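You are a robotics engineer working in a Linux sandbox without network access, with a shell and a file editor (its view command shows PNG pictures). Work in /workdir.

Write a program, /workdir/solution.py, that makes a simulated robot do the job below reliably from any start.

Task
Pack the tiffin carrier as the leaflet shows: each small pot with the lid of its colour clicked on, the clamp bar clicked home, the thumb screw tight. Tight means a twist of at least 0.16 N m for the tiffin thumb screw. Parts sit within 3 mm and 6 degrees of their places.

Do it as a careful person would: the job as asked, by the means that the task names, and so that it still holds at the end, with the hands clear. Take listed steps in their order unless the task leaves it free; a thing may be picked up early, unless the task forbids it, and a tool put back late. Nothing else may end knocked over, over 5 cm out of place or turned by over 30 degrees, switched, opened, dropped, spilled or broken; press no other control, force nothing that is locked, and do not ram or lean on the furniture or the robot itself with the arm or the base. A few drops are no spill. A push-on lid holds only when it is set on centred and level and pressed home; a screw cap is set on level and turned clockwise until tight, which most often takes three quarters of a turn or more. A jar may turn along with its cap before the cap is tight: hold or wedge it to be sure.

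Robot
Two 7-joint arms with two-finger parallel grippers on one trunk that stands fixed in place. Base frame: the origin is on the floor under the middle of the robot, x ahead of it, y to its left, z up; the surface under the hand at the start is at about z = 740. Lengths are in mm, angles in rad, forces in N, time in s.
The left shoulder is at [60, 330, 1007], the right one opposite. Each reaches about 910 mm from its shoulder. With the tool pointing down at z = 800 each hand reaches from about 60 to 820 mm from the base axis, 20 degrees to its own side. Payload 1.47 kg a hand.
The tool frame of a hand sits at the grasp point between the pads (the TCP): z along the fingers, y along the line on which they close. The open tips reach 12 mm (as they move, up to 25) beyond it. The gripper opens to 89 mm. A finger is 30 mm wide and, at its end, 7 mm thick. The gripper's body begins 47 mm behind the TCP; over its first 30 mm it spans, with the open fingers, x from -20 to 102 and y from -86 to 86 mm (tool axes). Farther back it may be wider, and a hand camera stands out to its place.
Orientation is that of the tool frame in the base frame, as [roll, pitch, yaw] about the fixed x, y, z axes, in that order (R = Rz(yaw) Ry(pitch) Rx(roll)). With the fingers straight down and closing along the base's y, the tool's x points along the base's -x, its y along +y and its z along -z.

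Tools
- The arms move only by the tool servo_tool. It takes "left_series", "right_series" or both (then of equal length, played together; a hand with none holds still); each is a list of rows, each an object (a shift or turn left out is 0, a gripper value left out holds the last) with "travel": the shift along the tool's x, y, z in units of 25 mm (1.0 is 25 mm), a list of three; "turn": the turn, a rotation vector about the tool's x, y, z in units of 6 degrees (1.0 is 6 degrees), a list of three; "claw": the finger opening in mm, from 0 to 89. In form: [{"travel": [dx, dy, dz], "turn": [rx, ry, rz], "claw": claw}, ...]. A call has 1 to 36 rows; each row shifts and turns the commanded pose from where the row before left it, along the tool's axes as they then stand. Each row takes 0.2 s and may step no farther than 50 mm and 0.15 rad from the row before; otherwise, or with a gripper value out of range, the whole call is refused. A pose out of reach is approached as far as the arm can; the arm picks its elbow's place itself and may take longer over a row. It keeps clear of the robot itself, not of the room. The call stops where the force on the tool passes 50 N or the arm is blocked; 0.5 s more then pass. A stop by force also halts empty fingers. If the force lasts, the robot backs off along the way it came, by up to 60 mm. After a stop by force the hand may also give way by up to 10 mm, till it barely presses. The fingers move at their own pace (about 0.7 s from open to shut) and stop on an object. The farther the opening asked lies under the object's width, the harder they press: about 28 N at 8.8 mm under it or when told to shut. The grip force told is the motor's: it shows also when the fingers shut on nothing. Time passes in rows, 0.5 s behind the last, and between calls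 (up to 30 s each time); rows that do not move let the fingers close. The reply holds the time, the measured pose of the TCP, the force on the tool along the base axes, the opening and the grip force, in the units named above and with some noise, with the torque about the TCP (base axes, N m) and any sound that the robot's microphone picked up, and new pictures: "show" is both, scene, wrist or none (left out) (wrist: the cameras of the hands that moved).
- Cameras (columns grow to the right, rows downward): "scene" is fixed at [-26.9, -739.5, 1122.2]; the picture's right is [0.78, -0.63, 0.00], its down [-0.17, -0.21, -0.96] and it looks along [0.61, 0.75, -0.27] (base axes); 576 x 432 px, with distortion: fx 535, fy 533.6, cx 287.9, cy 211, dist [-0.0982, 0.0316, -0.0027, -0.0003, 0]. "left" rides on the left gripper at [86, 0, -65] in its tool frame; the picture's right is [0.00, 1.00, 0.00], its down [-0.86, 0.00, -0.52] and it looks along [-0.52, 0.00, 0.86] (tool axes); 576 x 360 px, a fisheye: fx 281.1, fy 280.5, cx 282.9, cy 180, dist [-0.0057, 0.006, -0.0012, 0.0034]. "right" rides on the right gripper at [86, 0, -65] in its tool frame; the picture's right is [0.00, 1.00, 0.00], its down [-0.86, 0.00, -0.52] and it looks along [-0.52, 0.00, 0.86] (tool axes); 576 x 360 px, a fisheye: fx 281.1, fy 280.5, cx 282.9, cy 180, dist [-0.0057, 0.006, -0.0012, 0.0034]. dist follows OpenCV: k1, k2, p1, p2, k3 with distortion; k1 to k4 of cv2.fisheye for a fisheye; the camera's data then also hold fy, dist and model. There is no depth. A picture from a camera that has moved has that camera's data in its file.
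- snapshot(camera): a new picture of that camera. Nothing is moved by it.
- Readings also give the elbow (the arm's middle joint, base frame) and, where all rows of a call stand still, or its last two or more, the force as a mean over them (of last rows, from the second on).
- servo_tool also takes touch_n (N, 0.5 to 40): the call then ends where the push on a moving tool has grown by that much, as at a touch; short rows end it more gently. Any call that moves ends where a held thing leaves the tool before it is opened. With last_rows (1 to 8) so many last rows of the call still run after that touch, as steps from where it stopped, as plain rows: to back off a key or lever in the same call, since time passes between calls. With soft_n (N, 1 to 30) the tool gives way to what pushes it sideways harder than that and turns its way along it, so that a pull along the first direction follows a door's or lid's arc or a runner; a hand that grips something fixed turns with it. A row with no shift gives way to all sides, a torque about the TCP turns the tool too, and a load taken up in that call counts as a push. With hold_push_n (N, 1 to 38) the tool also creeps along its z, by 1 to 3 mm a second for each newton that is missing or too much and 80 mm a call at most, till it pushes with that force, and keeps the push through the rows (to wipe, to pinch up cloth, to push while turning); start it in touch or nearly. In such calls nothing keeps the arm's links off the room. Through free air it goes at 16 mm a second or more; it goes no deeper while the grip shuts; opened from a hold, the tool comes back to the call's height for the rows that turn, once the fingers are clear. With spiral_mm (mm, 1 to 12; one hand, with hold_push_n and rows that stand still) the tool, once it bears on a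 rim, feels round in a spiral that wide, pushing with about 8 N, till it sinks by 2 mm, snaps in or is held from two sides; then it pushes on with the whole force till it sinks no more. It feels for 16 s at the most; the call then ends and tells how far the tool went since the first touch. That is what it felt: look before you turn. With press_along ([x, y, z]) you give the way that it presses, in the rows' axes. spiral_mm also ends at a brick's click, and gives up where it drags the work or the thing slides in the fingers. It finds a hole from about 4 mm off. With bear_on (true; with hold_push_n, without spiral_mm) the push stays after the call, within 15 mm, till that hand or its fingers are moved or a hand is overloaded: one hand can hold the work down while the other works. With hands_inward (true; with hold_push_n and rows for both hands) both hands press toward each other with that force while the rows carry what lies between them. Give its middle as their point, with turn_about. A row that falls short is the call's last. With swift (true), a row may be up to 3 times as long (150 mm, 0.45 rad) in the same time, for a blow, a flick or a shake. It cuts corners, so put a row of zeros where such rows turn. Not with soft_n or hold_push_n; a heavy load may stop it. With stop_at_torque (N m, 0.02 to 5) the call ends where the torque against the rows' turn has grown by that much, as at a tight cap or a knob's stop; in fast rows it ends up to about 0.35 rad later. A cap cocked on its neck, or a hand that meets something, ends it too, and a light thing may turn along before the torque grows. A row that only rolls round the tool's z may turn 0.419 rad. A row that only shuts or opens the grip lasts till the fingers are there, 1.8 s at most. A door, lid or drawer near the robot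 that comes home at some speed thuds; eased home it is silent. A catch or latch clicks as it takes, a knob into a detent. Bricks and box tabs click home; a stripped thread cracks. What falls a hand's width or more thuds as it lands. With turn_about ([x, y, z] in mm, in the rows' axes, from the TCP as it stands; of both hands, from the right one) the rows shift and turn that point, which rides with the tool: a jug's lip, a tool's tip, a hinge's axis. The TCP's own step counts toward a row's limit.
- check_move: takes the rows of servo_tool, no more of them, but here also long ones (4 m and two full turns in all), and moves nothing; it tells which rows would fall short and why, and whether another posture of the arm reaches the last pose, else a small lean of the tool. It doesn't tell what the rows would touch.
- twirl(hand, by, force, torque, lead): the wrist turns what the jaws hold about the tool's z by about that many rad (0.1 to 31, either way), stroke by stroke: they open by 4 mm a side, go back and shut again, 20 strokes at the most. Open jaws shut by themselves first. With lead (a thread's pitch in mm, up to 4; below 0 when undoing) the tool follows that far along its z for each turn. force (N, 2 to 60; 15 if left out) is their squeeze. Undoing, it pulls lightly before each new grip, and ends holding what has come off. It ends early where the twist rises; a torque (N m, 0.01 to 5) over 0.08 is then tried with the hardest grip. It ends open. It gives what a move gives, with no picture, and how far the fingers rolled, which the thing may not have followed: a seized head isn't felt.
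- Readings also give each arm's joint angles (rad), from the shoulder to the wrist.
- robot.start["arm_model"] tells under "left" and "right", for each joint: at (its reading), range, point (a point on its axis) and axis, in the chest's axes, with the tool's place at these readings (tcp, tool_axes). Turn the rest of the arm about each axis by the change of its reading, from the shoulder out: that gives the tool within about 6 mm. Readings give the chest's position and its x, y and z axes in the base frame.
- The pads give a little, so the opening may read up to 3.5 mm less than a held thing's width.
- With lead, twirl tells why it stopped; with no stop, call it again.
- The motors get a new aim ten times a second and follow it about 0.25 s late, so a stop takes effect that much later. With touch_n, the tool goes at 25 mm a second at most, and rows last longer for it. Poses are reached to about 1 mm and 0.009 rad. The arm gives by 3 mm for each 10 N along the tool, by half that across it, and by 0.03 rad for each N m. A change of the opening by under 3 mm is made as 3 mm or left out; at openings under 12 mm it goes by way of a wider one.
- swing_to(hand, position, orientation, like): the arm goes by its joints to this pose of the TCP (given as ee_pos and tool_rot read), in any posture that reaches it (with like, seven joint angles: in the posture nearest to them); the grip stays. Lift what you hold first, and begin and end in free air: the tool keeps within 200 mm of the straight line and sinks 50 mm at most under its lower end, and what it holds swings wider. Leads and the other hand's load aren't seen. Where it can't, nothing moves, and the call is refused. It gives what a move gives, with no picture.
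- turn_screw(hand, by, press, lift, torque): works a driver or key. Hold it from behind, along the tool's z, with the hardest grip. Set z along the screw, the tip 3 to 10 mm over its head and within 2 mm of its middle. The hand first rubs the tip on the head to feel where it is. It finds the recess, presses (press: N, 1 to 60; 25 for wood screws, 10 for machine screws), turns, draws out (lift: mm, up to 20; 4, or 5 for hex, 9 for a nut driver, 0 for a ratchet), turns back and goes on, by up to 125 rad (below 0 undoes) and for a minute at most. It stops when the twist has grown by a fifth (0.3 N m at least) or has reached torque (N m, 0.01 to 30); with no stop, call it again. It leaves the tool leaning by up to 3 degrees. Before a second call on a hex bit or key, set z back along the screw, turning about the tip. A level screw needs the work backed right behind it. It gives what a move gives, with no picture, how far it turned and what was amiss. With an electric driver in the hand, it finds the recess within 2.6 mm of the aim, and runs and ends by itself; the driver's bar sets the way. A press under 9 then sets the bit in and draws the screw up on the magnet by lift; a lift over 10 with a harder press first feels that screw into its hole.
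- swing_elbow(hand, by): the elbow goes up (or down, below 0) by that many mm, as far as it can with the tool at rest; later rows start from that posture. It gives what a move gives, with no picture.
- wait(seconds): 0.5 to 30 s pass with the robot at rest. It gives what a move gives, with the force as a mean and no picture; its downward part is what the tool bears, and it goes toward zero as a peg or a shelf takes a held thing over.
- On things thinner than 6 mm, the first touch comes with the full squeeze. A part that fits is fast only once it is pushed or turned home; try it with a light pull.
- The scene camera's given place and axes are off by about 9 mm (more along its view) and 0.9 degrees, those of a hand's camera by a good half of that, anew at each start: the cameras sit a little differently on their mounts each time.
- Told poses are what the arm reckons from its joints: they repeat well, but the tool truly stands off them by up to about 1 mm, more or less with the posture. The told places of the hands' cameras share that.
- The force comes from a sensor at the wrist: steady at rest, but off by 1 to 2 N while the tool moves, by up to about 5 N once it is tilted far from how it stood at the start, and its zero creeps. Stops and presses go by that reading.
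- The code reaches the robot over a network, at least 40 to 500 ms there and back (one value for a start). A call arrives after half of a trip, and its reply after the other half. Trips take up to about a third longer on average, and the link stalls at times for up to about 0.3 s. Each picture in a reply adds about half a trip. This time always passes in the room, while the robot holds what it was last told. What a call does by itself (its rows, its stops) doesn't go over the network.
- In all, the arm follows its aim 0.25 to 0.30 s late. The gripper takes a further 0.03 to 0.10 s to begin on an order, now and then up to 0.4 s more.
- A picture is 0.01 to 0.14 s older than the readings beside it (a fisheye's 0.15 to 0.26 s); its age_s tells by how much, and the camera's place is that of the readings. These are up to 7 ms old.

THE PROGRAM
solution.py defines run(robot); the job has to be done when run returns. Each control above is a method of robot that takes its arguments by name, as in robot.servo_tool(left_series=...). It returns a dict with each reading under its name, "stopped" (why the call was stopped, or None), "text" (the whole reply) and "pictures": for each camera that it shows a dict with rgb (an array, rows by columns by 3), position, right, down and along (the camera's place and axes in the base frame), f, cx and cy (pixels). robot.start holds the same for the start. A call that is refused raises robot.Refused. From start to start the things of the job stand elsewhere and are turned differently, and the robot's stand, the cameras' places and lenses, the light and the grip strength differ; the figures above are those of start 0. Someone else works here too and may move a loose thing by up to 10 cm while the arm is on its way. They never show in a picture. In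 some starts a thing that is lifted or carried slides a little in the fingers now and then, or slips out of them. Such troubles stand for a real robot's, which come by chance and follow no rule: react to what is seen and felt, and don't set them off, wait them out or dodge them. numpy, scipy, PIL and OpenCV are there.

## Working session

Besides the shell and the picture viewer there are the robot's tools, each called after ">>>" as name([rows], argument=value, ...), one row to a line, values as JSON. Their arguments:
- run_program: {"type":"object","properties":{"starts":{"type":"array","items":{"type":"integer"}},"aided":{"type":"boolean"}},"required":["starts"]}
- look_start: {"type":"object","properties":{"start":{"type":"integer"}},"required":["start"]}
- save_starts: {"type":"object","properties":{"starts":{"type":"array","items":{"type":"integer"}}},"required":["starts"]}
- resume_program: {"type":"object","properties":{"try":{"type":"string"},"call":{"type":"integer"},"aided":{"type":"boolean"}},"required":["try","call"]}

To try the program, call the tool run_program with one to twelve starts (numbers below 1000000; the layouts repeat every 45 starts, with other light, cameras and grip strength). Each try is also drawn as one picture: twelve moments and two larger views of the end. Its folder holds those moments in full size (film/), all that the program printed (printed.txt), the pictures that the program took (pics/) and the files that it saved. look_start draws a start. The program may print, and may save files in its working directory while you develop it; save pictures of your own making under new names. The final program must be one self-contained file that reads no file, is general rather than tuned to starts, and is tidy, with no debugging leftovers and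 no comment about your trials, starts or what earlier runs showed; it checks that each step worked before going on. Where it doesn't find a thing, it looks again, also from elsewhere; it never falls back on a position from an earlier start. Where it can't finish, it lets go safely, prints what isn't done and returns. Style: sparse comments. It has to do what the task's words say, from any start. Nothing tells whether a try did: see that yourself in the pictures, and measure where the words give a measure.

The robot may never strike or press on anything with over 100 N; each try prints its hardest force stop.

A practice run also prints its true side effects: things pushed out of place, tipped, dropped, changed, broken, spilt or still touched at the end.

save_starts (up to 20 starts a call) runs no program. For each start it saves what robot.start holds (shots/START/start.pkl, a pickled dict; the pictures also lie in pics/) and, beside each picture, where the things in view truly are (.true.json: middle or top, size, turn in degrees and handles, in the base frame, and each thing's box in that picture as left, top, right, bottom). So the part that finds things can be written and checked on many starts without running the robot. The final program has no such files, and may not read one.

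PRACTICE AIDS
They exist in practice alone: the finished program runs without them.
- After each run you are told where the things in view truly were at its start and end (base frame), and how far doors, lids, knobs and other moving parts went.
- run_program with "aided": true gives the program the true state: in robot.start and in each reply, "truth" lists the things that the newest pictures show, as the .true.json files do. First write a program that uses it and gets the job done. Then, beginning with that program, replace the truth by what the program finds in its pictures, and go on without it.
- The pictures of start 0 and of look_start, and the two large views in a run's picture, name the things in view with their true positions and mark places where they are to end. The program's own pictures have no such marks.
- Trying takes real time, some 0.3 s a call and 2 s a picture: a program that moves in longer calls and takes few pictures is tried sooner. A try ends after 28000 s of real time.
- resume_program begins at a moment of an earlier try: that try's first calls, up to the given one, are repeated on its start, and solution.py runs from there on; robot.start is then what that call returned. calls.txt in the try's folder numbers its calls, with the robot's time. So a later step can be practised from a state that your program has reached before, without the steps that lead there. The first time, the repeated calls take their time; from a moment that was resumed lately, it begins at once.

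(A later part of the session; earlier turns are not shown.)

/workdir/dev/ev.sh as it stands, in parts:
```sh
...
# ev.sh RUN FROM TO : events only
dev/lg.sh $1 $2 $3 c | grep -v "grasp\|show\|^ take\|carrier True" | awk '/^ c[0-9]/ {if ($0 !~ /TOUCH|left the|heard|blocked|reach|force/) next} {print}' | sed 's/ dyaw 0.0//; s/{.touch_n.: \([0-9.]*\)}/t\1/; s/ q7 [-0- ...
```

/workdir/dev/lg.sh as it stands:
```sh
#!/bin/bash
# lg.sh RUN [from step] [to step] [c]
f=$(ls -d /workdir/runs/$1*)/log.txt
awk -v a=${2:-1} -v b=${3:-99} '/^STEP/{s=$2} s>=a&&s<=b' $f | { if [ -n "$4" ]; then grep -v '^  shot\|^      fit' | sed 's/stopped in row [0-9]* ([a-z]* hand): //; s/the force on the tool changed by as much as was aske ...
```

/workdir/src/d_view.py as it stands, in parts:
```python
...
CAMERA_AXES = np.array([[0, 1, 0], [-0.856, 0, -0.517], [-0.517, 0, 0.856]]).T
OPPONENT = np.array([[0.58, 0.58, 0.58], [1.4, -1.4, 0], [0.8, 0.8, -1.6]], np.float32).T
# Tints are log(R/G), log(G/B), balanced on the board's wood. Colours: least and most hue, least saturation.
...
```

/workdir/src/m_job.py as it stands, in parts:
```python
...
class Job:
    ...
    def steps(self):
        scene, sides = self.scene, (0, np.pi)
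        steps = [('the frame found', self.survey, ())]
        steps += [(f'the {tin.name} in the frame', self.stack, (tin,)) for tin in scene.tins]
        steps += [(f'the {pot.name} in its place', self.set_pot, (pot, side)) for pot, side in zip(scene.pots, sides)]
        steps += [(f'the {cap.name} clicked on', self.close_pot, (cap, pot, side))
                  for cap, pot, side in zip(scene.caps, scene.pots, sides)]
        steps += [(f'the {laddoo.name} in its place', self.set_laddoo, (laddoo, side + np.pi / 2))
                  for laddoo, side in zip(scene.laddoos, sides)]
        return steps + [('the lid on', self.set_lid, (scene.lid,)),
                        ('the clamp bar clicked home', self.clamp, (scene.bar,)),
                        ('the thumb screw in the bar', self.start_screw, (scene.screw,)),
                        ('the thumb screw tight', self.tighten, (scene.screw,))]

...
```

```bash
cd /workdir && dev/lg.sh 032_start4 4 4 c | grep "hold\|carrier\|TOUCH\|lower\|nested\|STEP\|take frame\|TROUB" | sed 's/{.touch_n.: \([0-9.]*\)}/t\1/; s/ q7 [-0-9.]*//; s/ lean [0-9]*//; s/np.float32//; s/array//g' | cut -c1-170; echo; dev/lg.sh 032_start15 3 3 c | sed -n '12,34p' | sed 's/{.touch_n.: \([0-9.]*\)}/t\1/; s/ q7 [-0-9.]*//; s/ lean [0-9]*//' | cut -c1-150
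```

```text
STEP 4 the divided tin in the frame
 hold divided tin [ 0.9 -56.5 59.9] ax [-1.5 0.6] [551.3 88.5 966.7] err [ 1. -0.9 -0.8] dyaw -1.0 tilt 2/1
 carrier True egg curry tin [551.3 90.2 838.3] err [0.3 0.2 0.8] dyaw 0.7 tilt 0/0
 c149 l n26 t3 p [494.7 85. 939.9] yaw 94 F [-0.2 0.1 0.4] w 5.3 26.7 TOUCH
 lower True want [550.9 89.9 878.3] got [550.6 90.1 879.6]
 take frame [550.3 89.6 752. ] err [ 0.3 -0.4 0. ] dyaw -0.5 tilt 0/0 sc 0.63 n 366
 nested False (([549.3, 91.4, 880. ]), ([ 0.9, -0.7]), (0.83)) [549.3 91.4 880. ] err [0.7 0.1 0.5] dyaw 0.4 tilt 1/2
 hold divided tin [ 0.8 -55.7 59.4] ax [-1. 0.] [550.4 89.3 971.8] err [ 0.3 -1.6 0.3] dyaw -1.2 tilt 0/1
 carrier True egg curry tin [551.3 90.2 838.3] err [1.3 0.2 0.8] dyaw -0.3 tilt 0/0
 c167 l n24 t3 p [494.7 86. 939.5] yaw 94 F [-0.6 -0.3 0. ] w 5.6 26.6 TOUCH
 lower True want [550.8 89.9 878.3] got [549.9 90.3 879.8]
 take frame [549.9 90. 752. ] err [-0.1 0. 0. ] dyaw 0.0 tilt 0/0 sc 0.67 n 365
 nested False (([549.3, 92.7, 879.8]), ([ 0.8, -1.6]), (0.86)) [549.3 92.7 879.8] err [ 0.6 0. -0.7] dyaw 0.2 tilt 2/2
 !! TROUBLE 173 the divided tin does not sit in its place
STEP 4 the divided tin in the frame
 take frame [549.8 89.9 752. ] err [-0.2 -0.1 0. ] dyaw 0.2 tilt 0/0 sc 0.62 n 370
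 nested False (([549.3, 92.6, 879.8]), ([ 0.7, -1.5]), (0.85)) [549.3 92.6 879.8] err [ 0.6 -0. -0.7] dyaw 0.0 tilt 2/2
 hold divided tin [ -0.3 -56. 60. ] ax [-0.4 0.2] [550.3 89.5 971.7] err [ 1. -1.1 -0.8] dyaw -0.1 tilt 1/1
 carrier True egg curry tin [551.3 90.2 838.3] err [ 1.3 -0.8 0.8] dyaw -0.3 tilt 0/0
 c189 l n24 t3 p [494.9 85.6 936. ] yaw 94 F [-0.8 0.6 0.4] w 5.6 27.0 TOUCH
 lower True want [550.5 90.1 878.3] got [550.6 90.3 875.9]
 take frame [550.1 90. 752. ] err [0.1 0. 0. ] dyaw 0.1 tilt 0/0 sc 0.67 n 368
 nested True (([550.7, 90.9, 877.5]), ([-0.1, 0. ]), (0.87)) [550.8 90.8 878.3] err [ 0.8 -0.2 0.8] dyaw 0.6 tilt 0/0

 c102 l n1 {'show': 'wrist'} p [296.5 364.6 843.9] yaw 108 F [ 0. -0.1 0.1] w 20.4 0.2 
 take egg curry tin [349.1 383. 752. ] err [0.1 0. 0.5] dyaw -1.0 tilt 0/0 sc 0.90 n 318
 grasp egg curry tin [295.6 365.6 805.6] yaw 108 True room 35.5
 c103 l n2 p [296.3 365.8 829. ] yaw 108 F [-0.3 0. -0.3] w 20.4 0.0 
 c104 l n8 t5 p [296.6 365.7 805.6] yaw 108 F [-0.1 0. -0.1] w 20.4 0.0 
 c105 l n1 p [296.6 365.8 805.7] yaw 108 F [-0.4 0. -0.1] w 20.4 0.0 
 c106 l n1 p [296.6 365.8 805.7] yaw 108 F [-0.1 0. 0. ] w 20.4 0.0 
 c107 l n1 p [296.1 365.4 805.5] yaw 108 F [-0.1 0.1 0. ] w 20.4 0.0 
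 c108 l n1 p [296.1 365.6 805.6] yaw 108 F [-0.8 0.3 0.6] w 5.6 27.7 
 c109 l n4 p [296.4 366.1 831.3] yaw 108 F [-0.3 0. -0.2] w 0.0 20.7 the held thing left the tool; the commanded pose is now the 
 !! TROUBLE 109 the held thing left the tool; the commanded pose is now the measured o
 c110 l n15 p [295.8 366.1 840.3] yaw 108 F [ 0. 0.2 -0.3] w 0.0 20.6 the held thing left the tool; the commanded pose is now the 
 !! TROUBLE 110 the held thing left the tool; the commanded pose is now the measured o
 c111 l n15 p [ 296.3 365.5 1008.6] yaw 108 F [0. 0.1 0. ] w 0.0 20.7 
STEP 3 the egg curry tin in the frame
 grasp egg curry tin [296.4 366.1 805.6] yaw 108 True room 35.5
 c112 l n1 p [ 295.8 366.3 1009.9] yaw 108 F [-0.3 0.1 -0.3] w 20.0 0.1 
 c113 l n1 {'show': 'wrist'} p [ 296. 366.3 1010.8] yaw 108 F [-0.3 0. -0.2] w 20.0 0.2 
 take egg curry tin [346. 381.4 752. ] err [ 1. -0.6 0.5] dyaw -0.1 tilt 0/0 sc 0.94 n 192
 grasp egg curry tin [292.5 364.2 805.6] yaw 108 True room 35.5
 c114 l n3 p [292.4 363.8 901.8] yaw 108 F [-0.1 0.1 0.4] w 20.0 0.1 
 c115 l n1 {'show': 'wrist'} p [292.1 363.8 901.7] yaw 108 F [0. 0.2 0. ] w 20.0 0.0 
 take egg curry tin [345.7 381.5 752. ] err [ 0.7 -0.5 0.5] dyaw -0.5 tilt 0/0 sc 1.00 n 354
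```

```bash
cd /workdir && for r in runs/032_*; do awk '/^STEP/{s=$2} /lower (True|False)/{gsub(/[\[\]]/," "); printf "%s:%.1f ", s, $10-$6}' $r/log.txt | cut -c1-200; echo; done; awk '/^STEP/{s=$2} s==13' runs/032_start14/log.txt | grep "take thumb\|grasp\|fit\|hold\|lower\|!!\|NOT\|search" | tr -s ' ' | sed 's/thumb screw//; s/dyaw 0.0//' | awk '!(/^ (fit|hold|lower F)/ && ++n>10 && n<66)' | cut -c1-120
```

```text
1:-1.3 2:-1.3 3:0.5 4:-1.0 5:-0.5 6:0.3 6:-0.4 7:0.2 8:-1.7 9:1.5 10:2.0 10:1.9 11:0.7 12:0.4 13:0.3 

1:-0.8 2:-1.6 3:-1.2 4:-1.7 5:-0.1 6:-0.1 7:0.0 8:0.6 9:1.4 10:1.7 10:0.7 10:2.1 11:0.9 12:12.5 12:12.6 12:12.6 12:1.9 13:8.6 13:8.8 13:8.5 13:8.9 13:8.7 13:8.9 13:8.6 13:9.1 13:8.8 13:9.0 13:8.2 13:8

1:-0.7 2:-1.1 3:-1.3 4:1.8 4:0.2 5:-0.2 6:0.1 7:0.1 8:0.0 9:2.0 10:2.3 11:1.2 12:0.1 13:-0.5 13:0.9 

1:-0.3 2:0.0 3:0.7 4:1.3 4:1.5 4:-2.4 5:-0.3 6:-0.2 7:-0.2 8:-0.4 9:1.3 10:3.0 11:-0.6 12:1.9 13:-0.1 

 grasp  [ 214.1 -205.6 775.2] yaw 90 lean 0 True room 6.3
 take  [ 215.3 -198.9 756.4] err [ 0.4 -1. 0.5]  tilt 66/66 sc 0.87 n 159
 grasp  [ 215.2 -205.9 775.2] yaw 89 lean 0 True room 6.3
 take  [ 215.4 -198.9 756.4] err [ 0.6 -0.9 0.5]  tilt 66/66 sc 0.90 n 268
 grasp  [ 215.3 -205.9 775.2] yaw 89 lean 0 True room 6.3
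 take  [ 215.3 -198.7 756.4] err [ 0.6 -0.8 0.5]  tilt 66/66 sc 0.86 n 348
 grasp  [ 215.2 -205.7 775.2] yaw 89 lean 0 True room 6.3
 fit xyzb 8 sc 0.87 n 47 dp [-4.6 -0.3 5.4] dr [ 0. -18.2 0. ]
 fit xyzb 22 sc 0.68 n 66 dp [-4.1 -0.4 5. ] dr [ -0. -20.6 0. ]
 fit xy 5 sc 0.60 n 45 dp [-0.8 -0.9 0. ] dr [0. 0. 0.]
 hold  [-10.5 0.5 26.1] ax [57. 0.] [447.8 -6.3 996.8] err [ 1.5 -2. -3.6]  tilt 18/1
 lower False want [449. -9.7 983.5] got [448.5 -9.6 992.1]
 fit xyzb 8 sc 0.80 n 47 dp [ 0.3 -0.1 -0.3] dr [-0. 1.3 0. ]
 fit xyzb 22 sc 0.80 n 47 dp [ 0.2 -0.1 -0.1] dr [-0. 1.4 0. ]
 fit xy 5 sc 0.70 n 54 dp [ 0.1 -0.1 -0. ] dr [0. 0. 0.]
 hold  [-10.4 0.4 26.1] ax [57. 0.] [ 449.6 -9.1 1005.9] err [ 1.6 -0.2 -4.1]  tilt 0/18
 lower False want [449. -9.7 983.5] got [449.2 -9.8 992.3]
 !! TROUBLE 505 the  does not go into its place
 !! set_aside
 lower True want [296.4 54.9 766.8] got [297. 54.4 763.7]
 grasp  [286.9 60.2 783.1] yaw 150 lean 15 False room 11.2
 take  [294.8 55.9 768.4] err [0.2 0.4 0.5]  tilt 66/66 sc 0.67 n 205
 grasp  [284.8 61.8 784.7] yaw 150 lean 15 False room 12.8
 take  [294.2 56.1 768.4] err [-0.3 0.5 0.5]  tilt 66/66 sc 0.62 n 409
 grasp  [284.2 62. 784.7] yaw 150 lean 15 False room 12.8
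 take  [294.3 56.1 768.4] err [-0.3 0.4 0.5]  tilt 66/66 sc 0.60 n 404
 grasp  [284.4 62.1 784.7] yaw 149 lean 15 False room 12.8
 !! set_aside
 lower True want [280.4 38.9 766.8] got [279.2 37.8 770.5]
 grasp  [273.2 34.3 785.6] yaw -150 lean 0 False room 16.7
 NOT THERE  [279.2 37.8 766.8] err [-8.4 -4.2 3.8]  tilt 90/66
 take  [287.3 42.6 768.4] err [-1.2 0.2 0.5]  tilt 66/66 sc 0.70 n 205
 search [''] missing []
 grasp  [281.3 39.1 787.2] yaw -150 lean 0 False room 18.3
 take  [287.6 42.4 766.8] err [0.1 0.2 3.8]  tilt 90/66 sc 0.56 n 205
 grasp  [281.5 39. 785.6] yaw -151 lean 0 False room 16.7
 take  [287.6 42.4 768.4] err [-0.9 -0.1 0.5]  tilt 66/66 sc 0.65 n 405
 grasp  [281.6 38.9 787.2] yaw -150 lean 0 False room 18.3
 take  [287.5 42.3 768.4] err [-1.1 -0.1 0.5]  tilt 66/66 sc 0.61 n 404
 grasp  [281.5 38.8 787.2] yaw -149 lean 0 False room 18.3
 !! set_aside
 lower True want [280.4 22.9 766.8] got [280.3 23.1 766.4]
 grasp  [274.3 26.6 785.6] yaw -30 lean 0 True room 16.7
 take  [281.4 22.6 766.8] err [-0. 0.8 -0.2]  tilt 90/90 sc 0.62 n 205
 grasp  [275.3 25.9 785.6] yaw -29 lean 0 True room 16.7
 take  [281.8 22.6 766.8] err [ 0.2 0.8 -0.2]  tilt 90/90 sc 0.70 n 391
 grasp  [275.7 26. 785.6] yaw -29 lean 0 True room 16.7
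 take  [282. 22.7 766.8] err [ 0.5 0.8 -0.2]  tilt 90/90 sc 0.74 n 336
 grasp  [275.9 26.1 785.6] yaw -29 lean 0 True room 16.7
 lower True want [449. -9.7 983.5] got [449.3 -10.3 984.1]
 take  [447.6 -10.4 983.5] err [-1.4 -0.4 -0.5]  tilt 0/0 sc 0.74 n 79
```

```bash
cd /workdir && wc -l src/*.py && cat src/m_job.py
```

```text
   72 src/a_head.py
    9 src/b_dims.py
  178 src/c_arm.py
  208 src/d_view.py
   90 src/e_shapes.py
   72 src/f_maps.py
  234 src/g_things.py
  220 src/h_scene.py
  567 src/m_job.py
 1650 total


# ---------------------------------------------------------------- the job

SEAT = (-7, 0.7)
NUDGES = 1.3 * np.array([(0, 0, 0), (0, 0, 0), (1, 0, 0), (-1, 0, 0), (0, 1, 0), (0, -1, 0),
                         (1, 1, 0), (-1, -1, 0), (1, -1, 0), (-1, 1, 0), (2, 0, 0), (-2, 0, 0)])


class Hold:
    """A thing's pose in the hand. A round thing's y axis is taken along the line on which the fingers close."""

    def __init__(self, arm, thing):
        self.arm, self.thing, self.width = arm, thing, arm.width
        self.take(thing.p, thing.R)
        grip = self.p - self.R[:, 2] * self.p[2] / self.R[2, 2]
        if isinstance(thing, Tin):
            self.p = self.p - grip + [0, np.sign(grip[1]) * TIN_WALL, 0]
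        elif not isinstance(thing, Screw):
            self.p[1] -= grip[1]

    def take(self, p, R):
        if self.thing.round:
            x = unit(np.cross(self.arm.R[:, 1], R[:, 2]))
            R = np.c_[x, np.cross(R[:, 2], x), R[:, 2]]
        self.p, self.R = self.arm.R.T @ (p - self.arm.p), self.arm.R.T @ R

    @property
    def pose(self):
        return self.arm.p + self.arm.R @ self.p, self.arm.R @ self.R

    @property
    def gripped(self):
        return self.arm.width > self.width - 1.5

    def hand(self, p, R):
        """The hand's pose that puts the thing at this pose."""
        return p - R @ self.R.T @ self.p, R @ self.R.T

    def let_go(self):
        self.thing.p, self.thing.R = self.last_pose = self.pose

    def regrips(self):
        """The hand's poses for taking the thing the same way again: where it was let go, and where it is now."""
        p, R = self.last_pose
        return self.hand(p, R), self.hand(self.thing.p, spin(bearing((R if self.thing.round else self.thing.R)[:, 0])))

    def height_over(self, level, R):
        """How high the hand has to be for the thing and the fingers to clear a level."""
        points = np.vstack([self.p + self.thing.hull() @ self.R.T, hand_points(round(self.width))])
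        return max(level - (points @ R[2]).min(), CRUISE - 5)

    def measure(self, view):
        """Finds the thing in the hand: about as it was gripped, or else wherever it has slid to."""
        thing, (p, R) = self.thing, self.pose
        pivot = (self.arm.p + self.arm.R[:, 2] * 17 - p) @ R[:, 2]
        fit = max((Fit([view], thing.shape, p, R, thing.slid, reaches, view.R, pivot)
                   for reaches in ((8, 4, 2.5, 2), (22, 12, 6, 3, 2))), key=lambda fit: fit.score)
        if not self.gripped or fit.score < 0.3:
            raise Trouble(f'the {thing.name} is not seen in the hand')
        kept = Fit([view], thing.shape, p, R, thing.gripped, (5, 2.5, 2), view.R)
        # One picture tells little about a shift along the line of sight.
        shift, tilt = fit.p - p, norm(fit.R[:, 2] - R[:, 2]) * thing.radius
        close = norm(np.cross(shift, unit(p - view.eye))) < 1.6 and norm(shift) < 6 and tilt < 1.5
        if norm(kept.p - p) < 1.6 and (close or kept.score > 0.8 * fit.score):
            fit = kept
        self.take(fit.p, fit.R)

    def mask(self, view):
        p, R = self.pose
        return view.without(p + self.thing.hull() @ R.T)


class Job:
    def __init__(self, robot):
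        state = dict(robot.start)
        self.arms = self.left, self.right = Arm(robot, 'left', state), Arm(robot, 'right', state)
        self.scene, self.refused = Scene(), robot.Refused
        self.arm = self.hold = self.last = None

    def park(self):
        if self.arm:
            self.arm.retire()
        self.arm = None

    def use(self, arm):
        if self.arm is not arm:
            self.park()
        self.arm = arm
        return arm

    def serves(self, arm):
        return arm.spare(at(self.scene.frame.p, 950)) > 20

    def arm_for(self, p):
        """The arm on that side of the carrier, unless only the other one reaches both this place and the carrier."""
        arms = self.arms if p[1] > self.scene.frame.p[1] + 60 else self.arms[::-1]
        return max(arms, key=lambda arm: (min(arm.spare(p), 15), self.serves(arm)))

    def view_from(self, arm, p, yaw):
        self.use(arm)
        if p[2] >= CRUISE or norm((arm.p - p)[:2]) > 20:
            arm.travel(at(p, max(p[2], CRUISE)), down(yaw), claw=89)
        if p[2] < CRUISE:
            arm.move(arm.within(p), down(yaw))
        return self.scene.unpacked(arm.look()) if self.scene.packed else arm.look()

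    # finding things

    def survey(self):
        scene, views = self.scene, []
        for arm in self.arms:
            arm.retire()
        for dx in (0, 80, -80):
            for arm, stations in ((self.left, [(450, 200, 270), (540, 280, 180), (450, 300, 90)]),
                                  (self.right, [(450, -100, 90), (520, -180, 180), (430, -180, 270)])):
                views += [self.view_from(arm, np.array([x + dx, y, 1060.0]), rad(yaw)) for x, y, yaw in stations]
            if scene.find_frame(views):
                break
        else:
            raise Trouble('the frame is not found')
        over_frame = [(0, 0, CRUISE, 270), (0, 0, CRUISE, 90)]
        for arm, stations in ((self.right, [(-110, -390, CRUISE, 270), (-70, -390, CRUISE, 180)]
                               + [(-60, -250, 880, yaw) for yaw in (90, 180, 270)] + over_frame),
                              (self.left, [(-50, 290, 900, yaw) for yaw in (90, 180, 270)] + over_frame)):
            views += [self.view_from(arm, at(scene.frame.p, z) + [dx, dy, 0], rad(yaw)) for dx, dy, z, yaw in stations]
            calibrate(arm, views, [scene.frame], True)
        scene.measure_board(views)
        missing = scene.search(scene.loose, views, scene.board.p, (260, 580))
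        flat = [thing for thing in scene.loose if thing not in missing and thing.p[2] == BOARD and scene.inside(thing.p) > 5]
        for arm in (self.right, self.left):
            calibrate(arm, views, [scene.frame] + flat, False)
        scene.measure_frame(views[-2:])
        for thing in missing:
            self.hunt(thing)

    def hunt(self, thing):
        """Looks for a thing around where it was last, then all over the table."""
        scene, views, last = self.scene, [], thing.p
        if last is not None:
            arm = self.arm_for(last)
            for yaw in (180, 180 + 70 * arm.sign, 180 - 70 * arm.sign):
                spot = at(last, CRUISE + 20) + 10 * heading(rad(yaw))
                views.append(self.view_from(arm, spot, bearing(spot - arm.shoulder) + rad(yaw)))
                if not scene.search([thing], views, last, 170):
                    return
        for dy in (-420, -250, -80, 110, 260, 390):
            arm = self.left if dy > 0 else self.right
            for dx, yaw in ((-90, 180), (40, 180), (-60, 90 * -arm.sign)):
                views.append(self.view_from(arm, at(scene.board.p, CRUISE + 10) + [dx + 50, dy, 0], rad(yaw)))
            if not scene.search([thing], views, scene.board.p + [0, dy, 0], 330, 0.45):
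                return
        raise Trouble(f'the {thing.name} is not found')

    # taking and setting down

    def choose_grasp(self, arm, thing, failed):
        """The best grasp, and how much room the hand has there."""
        blocks = self.scene.blocks([thing])

        def room(grasp):
            return self.scene.clearance(grasp.p + hand_points(grasp.opening) @ grasp.R.T, blocks)

        def merit(grasp):
            roll = abs(arm.roll(grasp.p, grasp.R))
            if roll > 2.45:
                return -np.inf
            free, tried = room(grasp), sum(angle_between(R, grasp.R) < 0.35 for R in failed)
            return (min(free, 12) + 5 * min(free - 5, 0) + 2 * min(arm.spare(grasp.p), 0) + 12 * grasp.direct
                    - grasp.cost - 1.5 * roll - 1.5 * angle_between(arm.R, grasp.R) - 15 * tried)

        best = max(thing.grasps(), key=merit)
        return best, room(best)

    def approach(self, arm, thing, failed, sure):
        """Comes down over a thing in stages, looking at each; gives the grasp, or None if it must begin anew."""
        scene, views = self.scene, []
        grasp, _ = self.choose_grasp(arm, thing, failed)
        arm.travel(at(grasp.p, CRUISE), down(yaw_of(grasp.R)), claw=grasp.opening)
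        for height in (95, 38, None):
            views.append(scene.unpacked(arm.look()))
            if len(views) == 1:
                scene.review(views[0], thing)
            if facing(views[-1:], thing.p, thing.radius):
                if scene.still_there(thing, views[-1], len(views) == 1):
                    scene.refine(thing, views[-2:] if scene.inside(thing.p) > 15 else views)
                elif not sure:
                    if scene.search([thing], views[-1:], thing.p, 130, 0.45, 3):
                        self.hunt(thing)
                    return None
            last, (grasp, room) = grasp, self.choose_grasp(arm, thing, failed)
            if norm(grasp.p - last.p) > 20 or angle_between(grasp.R, last.R) > 0.4:
                return None
            if height:
                guard = {'touch_n': 8} if room < 3 else {}
                if arm.go(arm.within(grasp.p + UP * height), grasp.R, claw=grasp.opening, **guard)['stopped']:
                    failed.append(grasp.R)
                    return None
        return grasp

    def close_on(self, thing, p, R, opening):
        """Down to a grasp, grips and lifts; tells whether the thing is in the hand."""
        arm = self.arm
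        arm.move(p + UP * 24, R, step=12, claw=opening)
        if not arm.feel(p, R, 3, 5):
            arm.settle(p, R)
        if norm(arm.p - p) < 2.5:
            arm.grip(thing.squeeze)
            if abs(arm.width - thing.width) < 2.5:
                self.hold = Hold(arm, thing)
                return True
            arm.grip(opening)
        return False

    def take(self, thing):
        """Grips a thing and lifts it; tells whether it can go to its place as it is held."""
        failed, sure = [], False
        for _ in range(10):
            if thing.p is None:
                self.hunt(thing)
            arm, before = self.use(self.arm_for(thing.p)), thing.p
            grasp = self.approach(arm, thing, failed, sure)
            sure = not grasp and norm(thing.p - before) < 5
            if grasp:
                if self.close_on(thing, grasp.p, grasp.R, grasp.opening):
                    arm.move(arm.p + UP * 25, step=8)
                    return grasp.direct and self.serves(arm)
                failed.append(grasp.R)
        raise Trouble(f'the {thing.name} could not be gripped')

    def fetch(self, thing):
        for _ in range(4):
            if self.take(thing):
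                return self.hold
            self.set_aside()
        raise Trouble(f'the {thing.name} could not be gripped the right way')

    def carry(self, p, R):
        """Over everything, to above where the thing has this pose."""
        hold, arm = self.hold, self.arm
        hand, axes = hold.hand(p, R)
        if max(axes[2, 2], arm.R[2, 2]) > -0.8 and angle_between(axes, arm.R) > 0.3:
            arm.rise(1060)
            arm.move(arm.within(at((arm.p + hand) / 2, 1060)), down(yaw_of(axes)), step=30)
            arm.move(arm.within(at(hand, 1060)), axes, step=30)
        else:
            arm.rise(hold.height_over(OVERHEAD, arm.R))
        arm.move(arm.within(at(hand, hold.height_over(OVERHEAD, axes))), axes, step=30)

    def lower(self, p, R, legs, force, slack):
        """Down onto a place in legs (height, step), of which the last may end in a touch; tells if it got there."""
        arm = self.arm
        hand, axes = self.hold.hand(p, R)
        for height, step in legs[:-1]:
            if arm.feel(hand + UP * height, axes, step, force + step / 2) and arm.p[2] > hand[2] + height + 1:
                return False
        for extra in (0, 2):
            arm.feel(hand + UP * legs[-1][0], axes, legs[-1][1], force + extra)
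            if arm.p[2] < hand[2] + slack:
                return arm.p[2] > hand[2] - 4.5
        return False

    def release(self, opening):
        self.last, self.hold = self.hold, None
        self.last.let_go()
        self.arm.grip(opening)

    def set_aside(self):
        """Sets what the hand holds on a free spot of the board, so that it can be taken afresh."""
        hold, arm, scene = self.hold, self.arm, self.scene
        thing, here = hold.thing, hold.pose[0]
        blocks = scene.blocks([thing])
        taker = max((arm, *self.arms), key=self.serves)
        spots = (scene.board.p + ground(np.zeros(3), BOARD_HALF - 45)[::8, ::8] @ scene.board.R.T).reshape(-1, 3)
        room = (norm(spots[:, None, :2] - blocks[:, :2], axis=2) - blocks[:, 3]).min(1) - thing.radius
        apart = norm(spots - scene.frame.p, axis=1) - thing.radius
        reach = [min(arm.spare(at(spot, CRUISE)), taker.spare(at(spot, CRUISE)), 0) for spot in spots]
        merit = np.minimum(room, 45) + np.minimum(apart, 150) / 2 - norm(spots - here, axis=1) / 30 + reach

        def ease(offer):
            p, R = offer
            hand, axes = hold.hand(p, R)
            room = scene.clearance(hand + hand_points(thing.width + 12) @ axes.T, blocks)
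            return min(room, 10) - 3 * abs(abs(arm.roll(hand, axes)) - np.pi / 2) - 20 * axes[2, 2]

        p, R = max(((spot + UP * thing.rest, R) for spot in spots[np.argsort(-merit)[:5]] for R in thing.rests()), key=ease)
        self.carry(p, R)
        arm.move(*hold.hand(p + UP * 70, R))
        self.lower(p, R, [(10, 3), SEAT], 3, 6)
        self.release(hold.width + 12)
        thing.p, thing.R = at(thing.p, p[2]), R
        arm.move(arm.p + UP * 45, step=10)

    def put(self, place, legs, force=2.0, slack=2.5):
        """Brings what the hand holds to its place in the carrier, looking at both before it goes down."""
        hold, arm = self.hold, self.arm
        for nudge in NUDGES:
            self.carry(*place())
            view = arm.look()
            hold.measure(view)
            if self.scene.follow_carrier([hold.mask(view)]):
                (p, R), arm.snapped = place(), False
                if self.lower(p + R @ nudge, R, legs, force, slack):
                    return
        raise Trouble(f'the {hold.thing.name} does not go into its place')

    def regrip(self, thing):
        arm = self.arm
        for hand, axes in self.last.regrips() if self.last and self.last.thing is thing else ():
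            arm.travel(at(hand, CRUISE), axes, claw=thing.opening)
            if self.close_on(thing, hand, axes, thing.opening):
                return arm.move(arm.p + UP * 25, step=4)
        raise Trouble(f'the {thing.name} could not be gripped again')

    def pack(self, thing, put, check):
        """Puts a thing in and checks it; one that sits badly is gripped again as before and put in anew."""
        if not self.scene.carries(thing):
            self.fetch(thing)
            put(self.hold, self.arm)
        if not check():
            self.regrip(thing)
            put(self.hold, self.arm)
            if not check():
                raise Trouble(f'the {thing.name} does not sit in its place')
        self.scene.pack(thing)

    def look_in(self, yaw=np.pi, height=995):
        """A view into the top of the carrier, which is measured again."""
        arm = self.arm
        arm.rise(height, 12)
        arm.move(arm.within(at(self.scene.frame.p + 40 * heading(yaw), height)), down(yaw), claw=70)
        return arm.look()

    def find_inside(self, thing, shape, z, height=995):
        """Measures a thing that lies level at this height in the carrier, from other sides too if need be."""
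        for yaw in rad([180, 130, 230]):
            view = self.look_in(yaw, height)
            self.scene.follow_carrier([view])
            fit = max((Fit([view], shape, at(thing.p, z), spin(bearing(thing.R[:, 0])), thing.free, reaches)
                       for reaches in ((6, 3, 2), (16, 8, 4, 2))), key=lambda fit: fit.score)
            if fit.score > 0.4:
                return thing.take(fit)
        thing.p = None
        raise Trouble(f'the {thing.name} is not seen in the carrier')

    def touch(self, p, R):
        """Sets the shut finger tips on a point from above; gives the height at which they met it."""
        arm = self.arm
        arm.rise(p[2] + tip_depth(0) + 10, 8)
        arm.grip(0)
        arm.move(p + UP * (tip_depth(0) + 9), R, step=25)
        arm.feel(p + UP * (tip_depth(0) - 6), R, 1, 2)
        return arm.p[2] - tip_depth(0)

    def click(self, p, R):
        """Presses on a point harder and harder till a snap is heard, unless what lies there is too high."""
        arm = self.arm
        if self.touch(p, R) < p[2] + 4.5:
            arm.press(38)
        arm.move(arm.p + UP * 15, step=5)
        return arm.snapped

    # the leaflet's steps

    def nested(self, thing, level, free):
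        """Whether a tin or the lid lies level and all the way down in the one below."""
        scene = self.scene
        views = [self.look_in(np.pi + rad(angle) * self.arm.sign, CRUISE) for angle in (-60, 0)]
        flat = thing.fit(views, at(thing.p, level), align(thing.R[:, 2], UP) @ thing.R, reaches=(6, 3, 2))
        fit = thing.fit(views, flat.p, flat.R, free, (3, 2, 2) if flat.score > 0.4 else (16, 8, 4, 2))
        if fit.score < 0.35:
            thing.p = None
            raise Trouble(f'the {thing.name} is not seen in the frame')
        seated = fit.p[2] + TIN_RADIUS * norm(fit.R[:2, 2]) < level + 2.6
        thing.take(flat if seated else fit)
        scene.measure_frame(views)
        return seated

    def stack(self, tin):
        scene, frame = self.scene, self.scene.frame
        level = BOARD + BASE_HEIGHT if scene.top is frame else scene.top.p[2] + TIN_PITCH

        def put(hold, arm):
            def effort(R):
                hand, axes = hold.hand(at(frame.p, OVERHEAD), frame.R @ R)
                return max(abs(arm.roll(hand, axes)), 2.2) * 1000 - arm.spare(hand)

            half_turn = min((np.eye(3), spin(np.pi)), key=effort)
            legs = [(964 - level, 3), (952 - level, 1), (9, 3), SEAT]
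            self.put(lambda: (at((frame.p + scene.top.p) / 2, level), frame.R @ half_turn), legs, 3, 2)
            self.release(tin.opening)

        self.pack(tin, put, lambda: self.nested(tin, level, 'xyzabc'))

    def outward(self, angle):
        """From the divided tin's middle to a compartment; angle 0 is the one nearest to the robot."""
        way = self.scene.tins[-1].R[:, 1]
        return spin(angle) @ (-np.sign(way[0]) * way)

    def compartment(self, angle, radius=COMPARTMENT):
        return self.scene.tins[-1].p + UP * TIN_FLOOR + radius * self.outward(angle)

    def in_compartment(self, thing, shape, angle):
        self.find_inside(thing, shape, self.compartment(angle)[2])
        placed = norm(thing.p - self.compartment(angle)) < thing.leeway
        thing.leeway = min(thing.leeway + 0.4, 3)
        return placed

    def set_pot(self, pot, angle):
        pot.offset = -6 * np.cos(angle)

        def put(hold, arm):
            self.put(lambda: (self.compartment(angle), spin(bearing(self.outward(0)))), [(47, 3), (4, 2), SEAT])
            self.release(pot.opening)

        self.pack(pot, put, lambda: self.in_compartment(pot, pot_rim, angle))

    def close_pot(self, cap, pot, angle):
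        cap.offset, seat = -5 * np.cos(angle), pot.p[2] + CAP_SEAT

        def put(hold, arm):
            self.put(lambda: (at(pot.p, seat), spin(bearing(self.outward(0)))), [(31, 3), (11, 2), SEAT])
            self.release(cap.opening)

        def check():
            self.find_inside(cap, cap_top, seat)
            return norm((cap.p - pot.p)[:2]) < 5 and self.click(cap.p + UP * cap.height, down(bearing(self.outward(0))))

        self.pack(cap, put, check)

    def set_laddoo(self, laddoo, angle):
        """The fingers only fit in at one place between the pots' lids and the wall, and stay clear of the dividers."""
        def put(hold, arm):
            if abs(hold.p[0]) > 2:
                self.set_aside()
                hold, arm = self.fetch(laddoo), self.arm
            yaws = bearing(self.outward(angle)) + np.array([0, np.pi])
            R = spin(min(yaws, key=lambda yaw: abs(arm.roll(self.compartment(angle), down(yaw)))))

            def place():
                beyond = (R @ hold.R.T @ hold.p) @ self.outward(angle)
                return self.compartment(angle, np.clip(COMPARTMENT - beyond + 1, 33.2, 35) + beyond), R

            self.put(place, [(50, 3), (8, 2), (2, 0.7)], 2, 5)
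            self.release(laddoo.opening)

        self.pack(laddoo, put, lambda: self.in_compartment(laddoo, laddoo_shape, angle))

    def set_lid(self, lid):
        frame, tin = self.scene.frame, self.scene.tins[-1]
        level = tin.p[2] + TIN_PITCH

        def put(hold, arm):
            self.put(lambda: (at((frame.p + 2 * tin.p) / 3, level), spin(np.pi)), [(46, 3), (33, 1), (9, 3), SEAT], 2, 2.8)
            arm.press(6)
            self.release(lid.opening)

        self.pack(lid, put, lambda: self.nested(lid, level, 'xyzab'))

    def clamp(self, bar):
        frame = self.scene.frame

        def put(hold, arm):
            half_turn = min((np.eye(3), spin(np.pi)), key=lambda R: abs(arm.roll(*hold.hand(frame.p, frame.R @ R))))
            self.put(lambda: (frame.p + UP * (BAR_SEAT + 1), frame.R @ half_turn), [(14, 3), (5, 1), SEAT], 3)
            self.release(bar.opening)

        def check():
            self.find_inside(bar, bar_shape, BOARD + BAR_SEAT, 1035)
            yaws = bearing(bar.R[:, 0]) + np.array([0, np.pi])
            R = down(min(yaws, key=lambda yaw: abs(self.arm.roll(bar.p, down(yaw)))))
            return norm((bar.p - frame.p)[:2]) < 5 and self.click(bar.p + UP * bar.height, R)

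        self.pack(bar, put, check)

    def screw_in_bar(self, screw, z):
        arm, bar = self.arm, self.scene.bar
        for yaw in rad([180, 150, 210]):
            arm.travel(at(bar.p, 1050), down(bearing(bar.p - arm.shoulder) + yaw), claw=50)
            view = arm.look()
            self.scene.follow_carrier([view])
            fit = Fit([view], screw_head, at(bar.p, z))
            if fit.score > 0.4 and norm((fit.p - bar.p)[:2]) < 4:
                screw.take(fit)
                return True
        return False

    def start_screw(self, screw):
        """Drops the screw into the bar's hole with a level hand."""
        bar = self.scene.bar

        def put(hold, arm):
            yaw = bearing(bar.p - arm.shoulder) - rad(60) * arm.sign + np.pi
            self.put(lambda: (bar.p + UP * SCREW_LOOSE, spin(yaw)), [(16, 3), SEAT], 3, 5)
            self.release(45)
            arm.move(arm.p + UP * 50, step=15)
            arm.retire()

        def check():
            if not self.screw_in_bar(screw, bar.p[2] + SCREW_LOOSE):
                screw.p = None
                raise Trouble(f'the {screw.name} is not seen in the bar')
            return True

        self.pack(screw, put, check)

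    def tighten(self, screw):
        arm, lowest = self.arm, self.scene.bar.p[2] + SCREW_TIGHT
        if not self.screw_in_bar(screw, screw.p[2]):
            raise Trouble(f'the {screw.name} is not seen in the bar')
        arm.settle(screw.p + UP * 36, arm.R)
        arm.feel(screw.p + UP * 18, arm.R, 3, 4)
        for calls in range(1, 5):
            stopped = arm.call('twirl', hand=arm.side, by=18, force=15, torque=0.21, lead=1.25)['stopped']
            if stopped:
                break
            arm.move(at(screw.p, max(screw.p[2] - 3.5 * calls, lowest) + 18), down(yaw_of(arm.R)))
        screw.p = at(screw.p, self.touch(at(screw.p, lowest + 11), down(yaw_of(arm.R))) - 7)
        arm.rise(1040, 10)
        if 'twist' not in (stopped or '') or screw.p[2] > lowest + 3:
            raise Trouble(f'the {screw.name} is not tight')

    def steps(self):
        scene, sides = self.scene, (0, np.pi)
        steps = [('the frame found', self.survey, ())]
        steps += [(f'the {tin.name} in the frame', self.stack, (tin,)) for tin in scene.tins]
        steps += [(f'the {pot.name} in its place', self.set_pot, (pot, side)) for pot, side in zip(scene.pots, sides)]
        steps += [(f'the {cap.name} clicked on', self.close_pot, (cap, pot, side))
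                  for cap, pot, side in zip(scene.caps, scene.pots, sides)]
        steps += [(f'the {laddoo.name} in its place', self.set_laddoo, (laddoo, side + np.pi / 2))
                  for laddoo, side in zip(scene.laddoos, sides)]
        return steps + [('the lid on', self.set_lid, (scene.lid,)),
                        ('the clamp bar clicked home', self.clamp, (scene.bar,)),
                        ('the thumb screw in the bar', self.start_screw, (scene.screw,)),
                        ('the thumb screw tight', self.tighten, (scene.screw,))]

    def free_hand(self):
        """Sets down what the hand still holds; what it has lost will be looked for below it."""
        hold, arm = self.hold, self.arm
        if hold and hold.gripped:
            self.set_aside()
        elif hold:
            self.last, self.hold = hold, None
            hold.let_go()
            hold.thing.p = at(hold.thing.p, BOARD)
        if arm:
            arm.rise(CRUISE, 12)

    def attempt(self, step, args, tries=6):
        for _ in range(tries):
            try:
                self.free_hand()
                step(*args)
                return True
            except (Trouble, self.refused) as trouble:
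                print('Trouble:', trouble)
        return False


def run(robot):
    job = Job(robot)
    steps = job.steps()
    for done, (_, step, args) in enumerate(steps):
        if not job.attempt(step, args):
            print('Not done:', '; '.join(words for words, _, _ in steps[done:]))
            break
    job.attempt(job.park, ())
```

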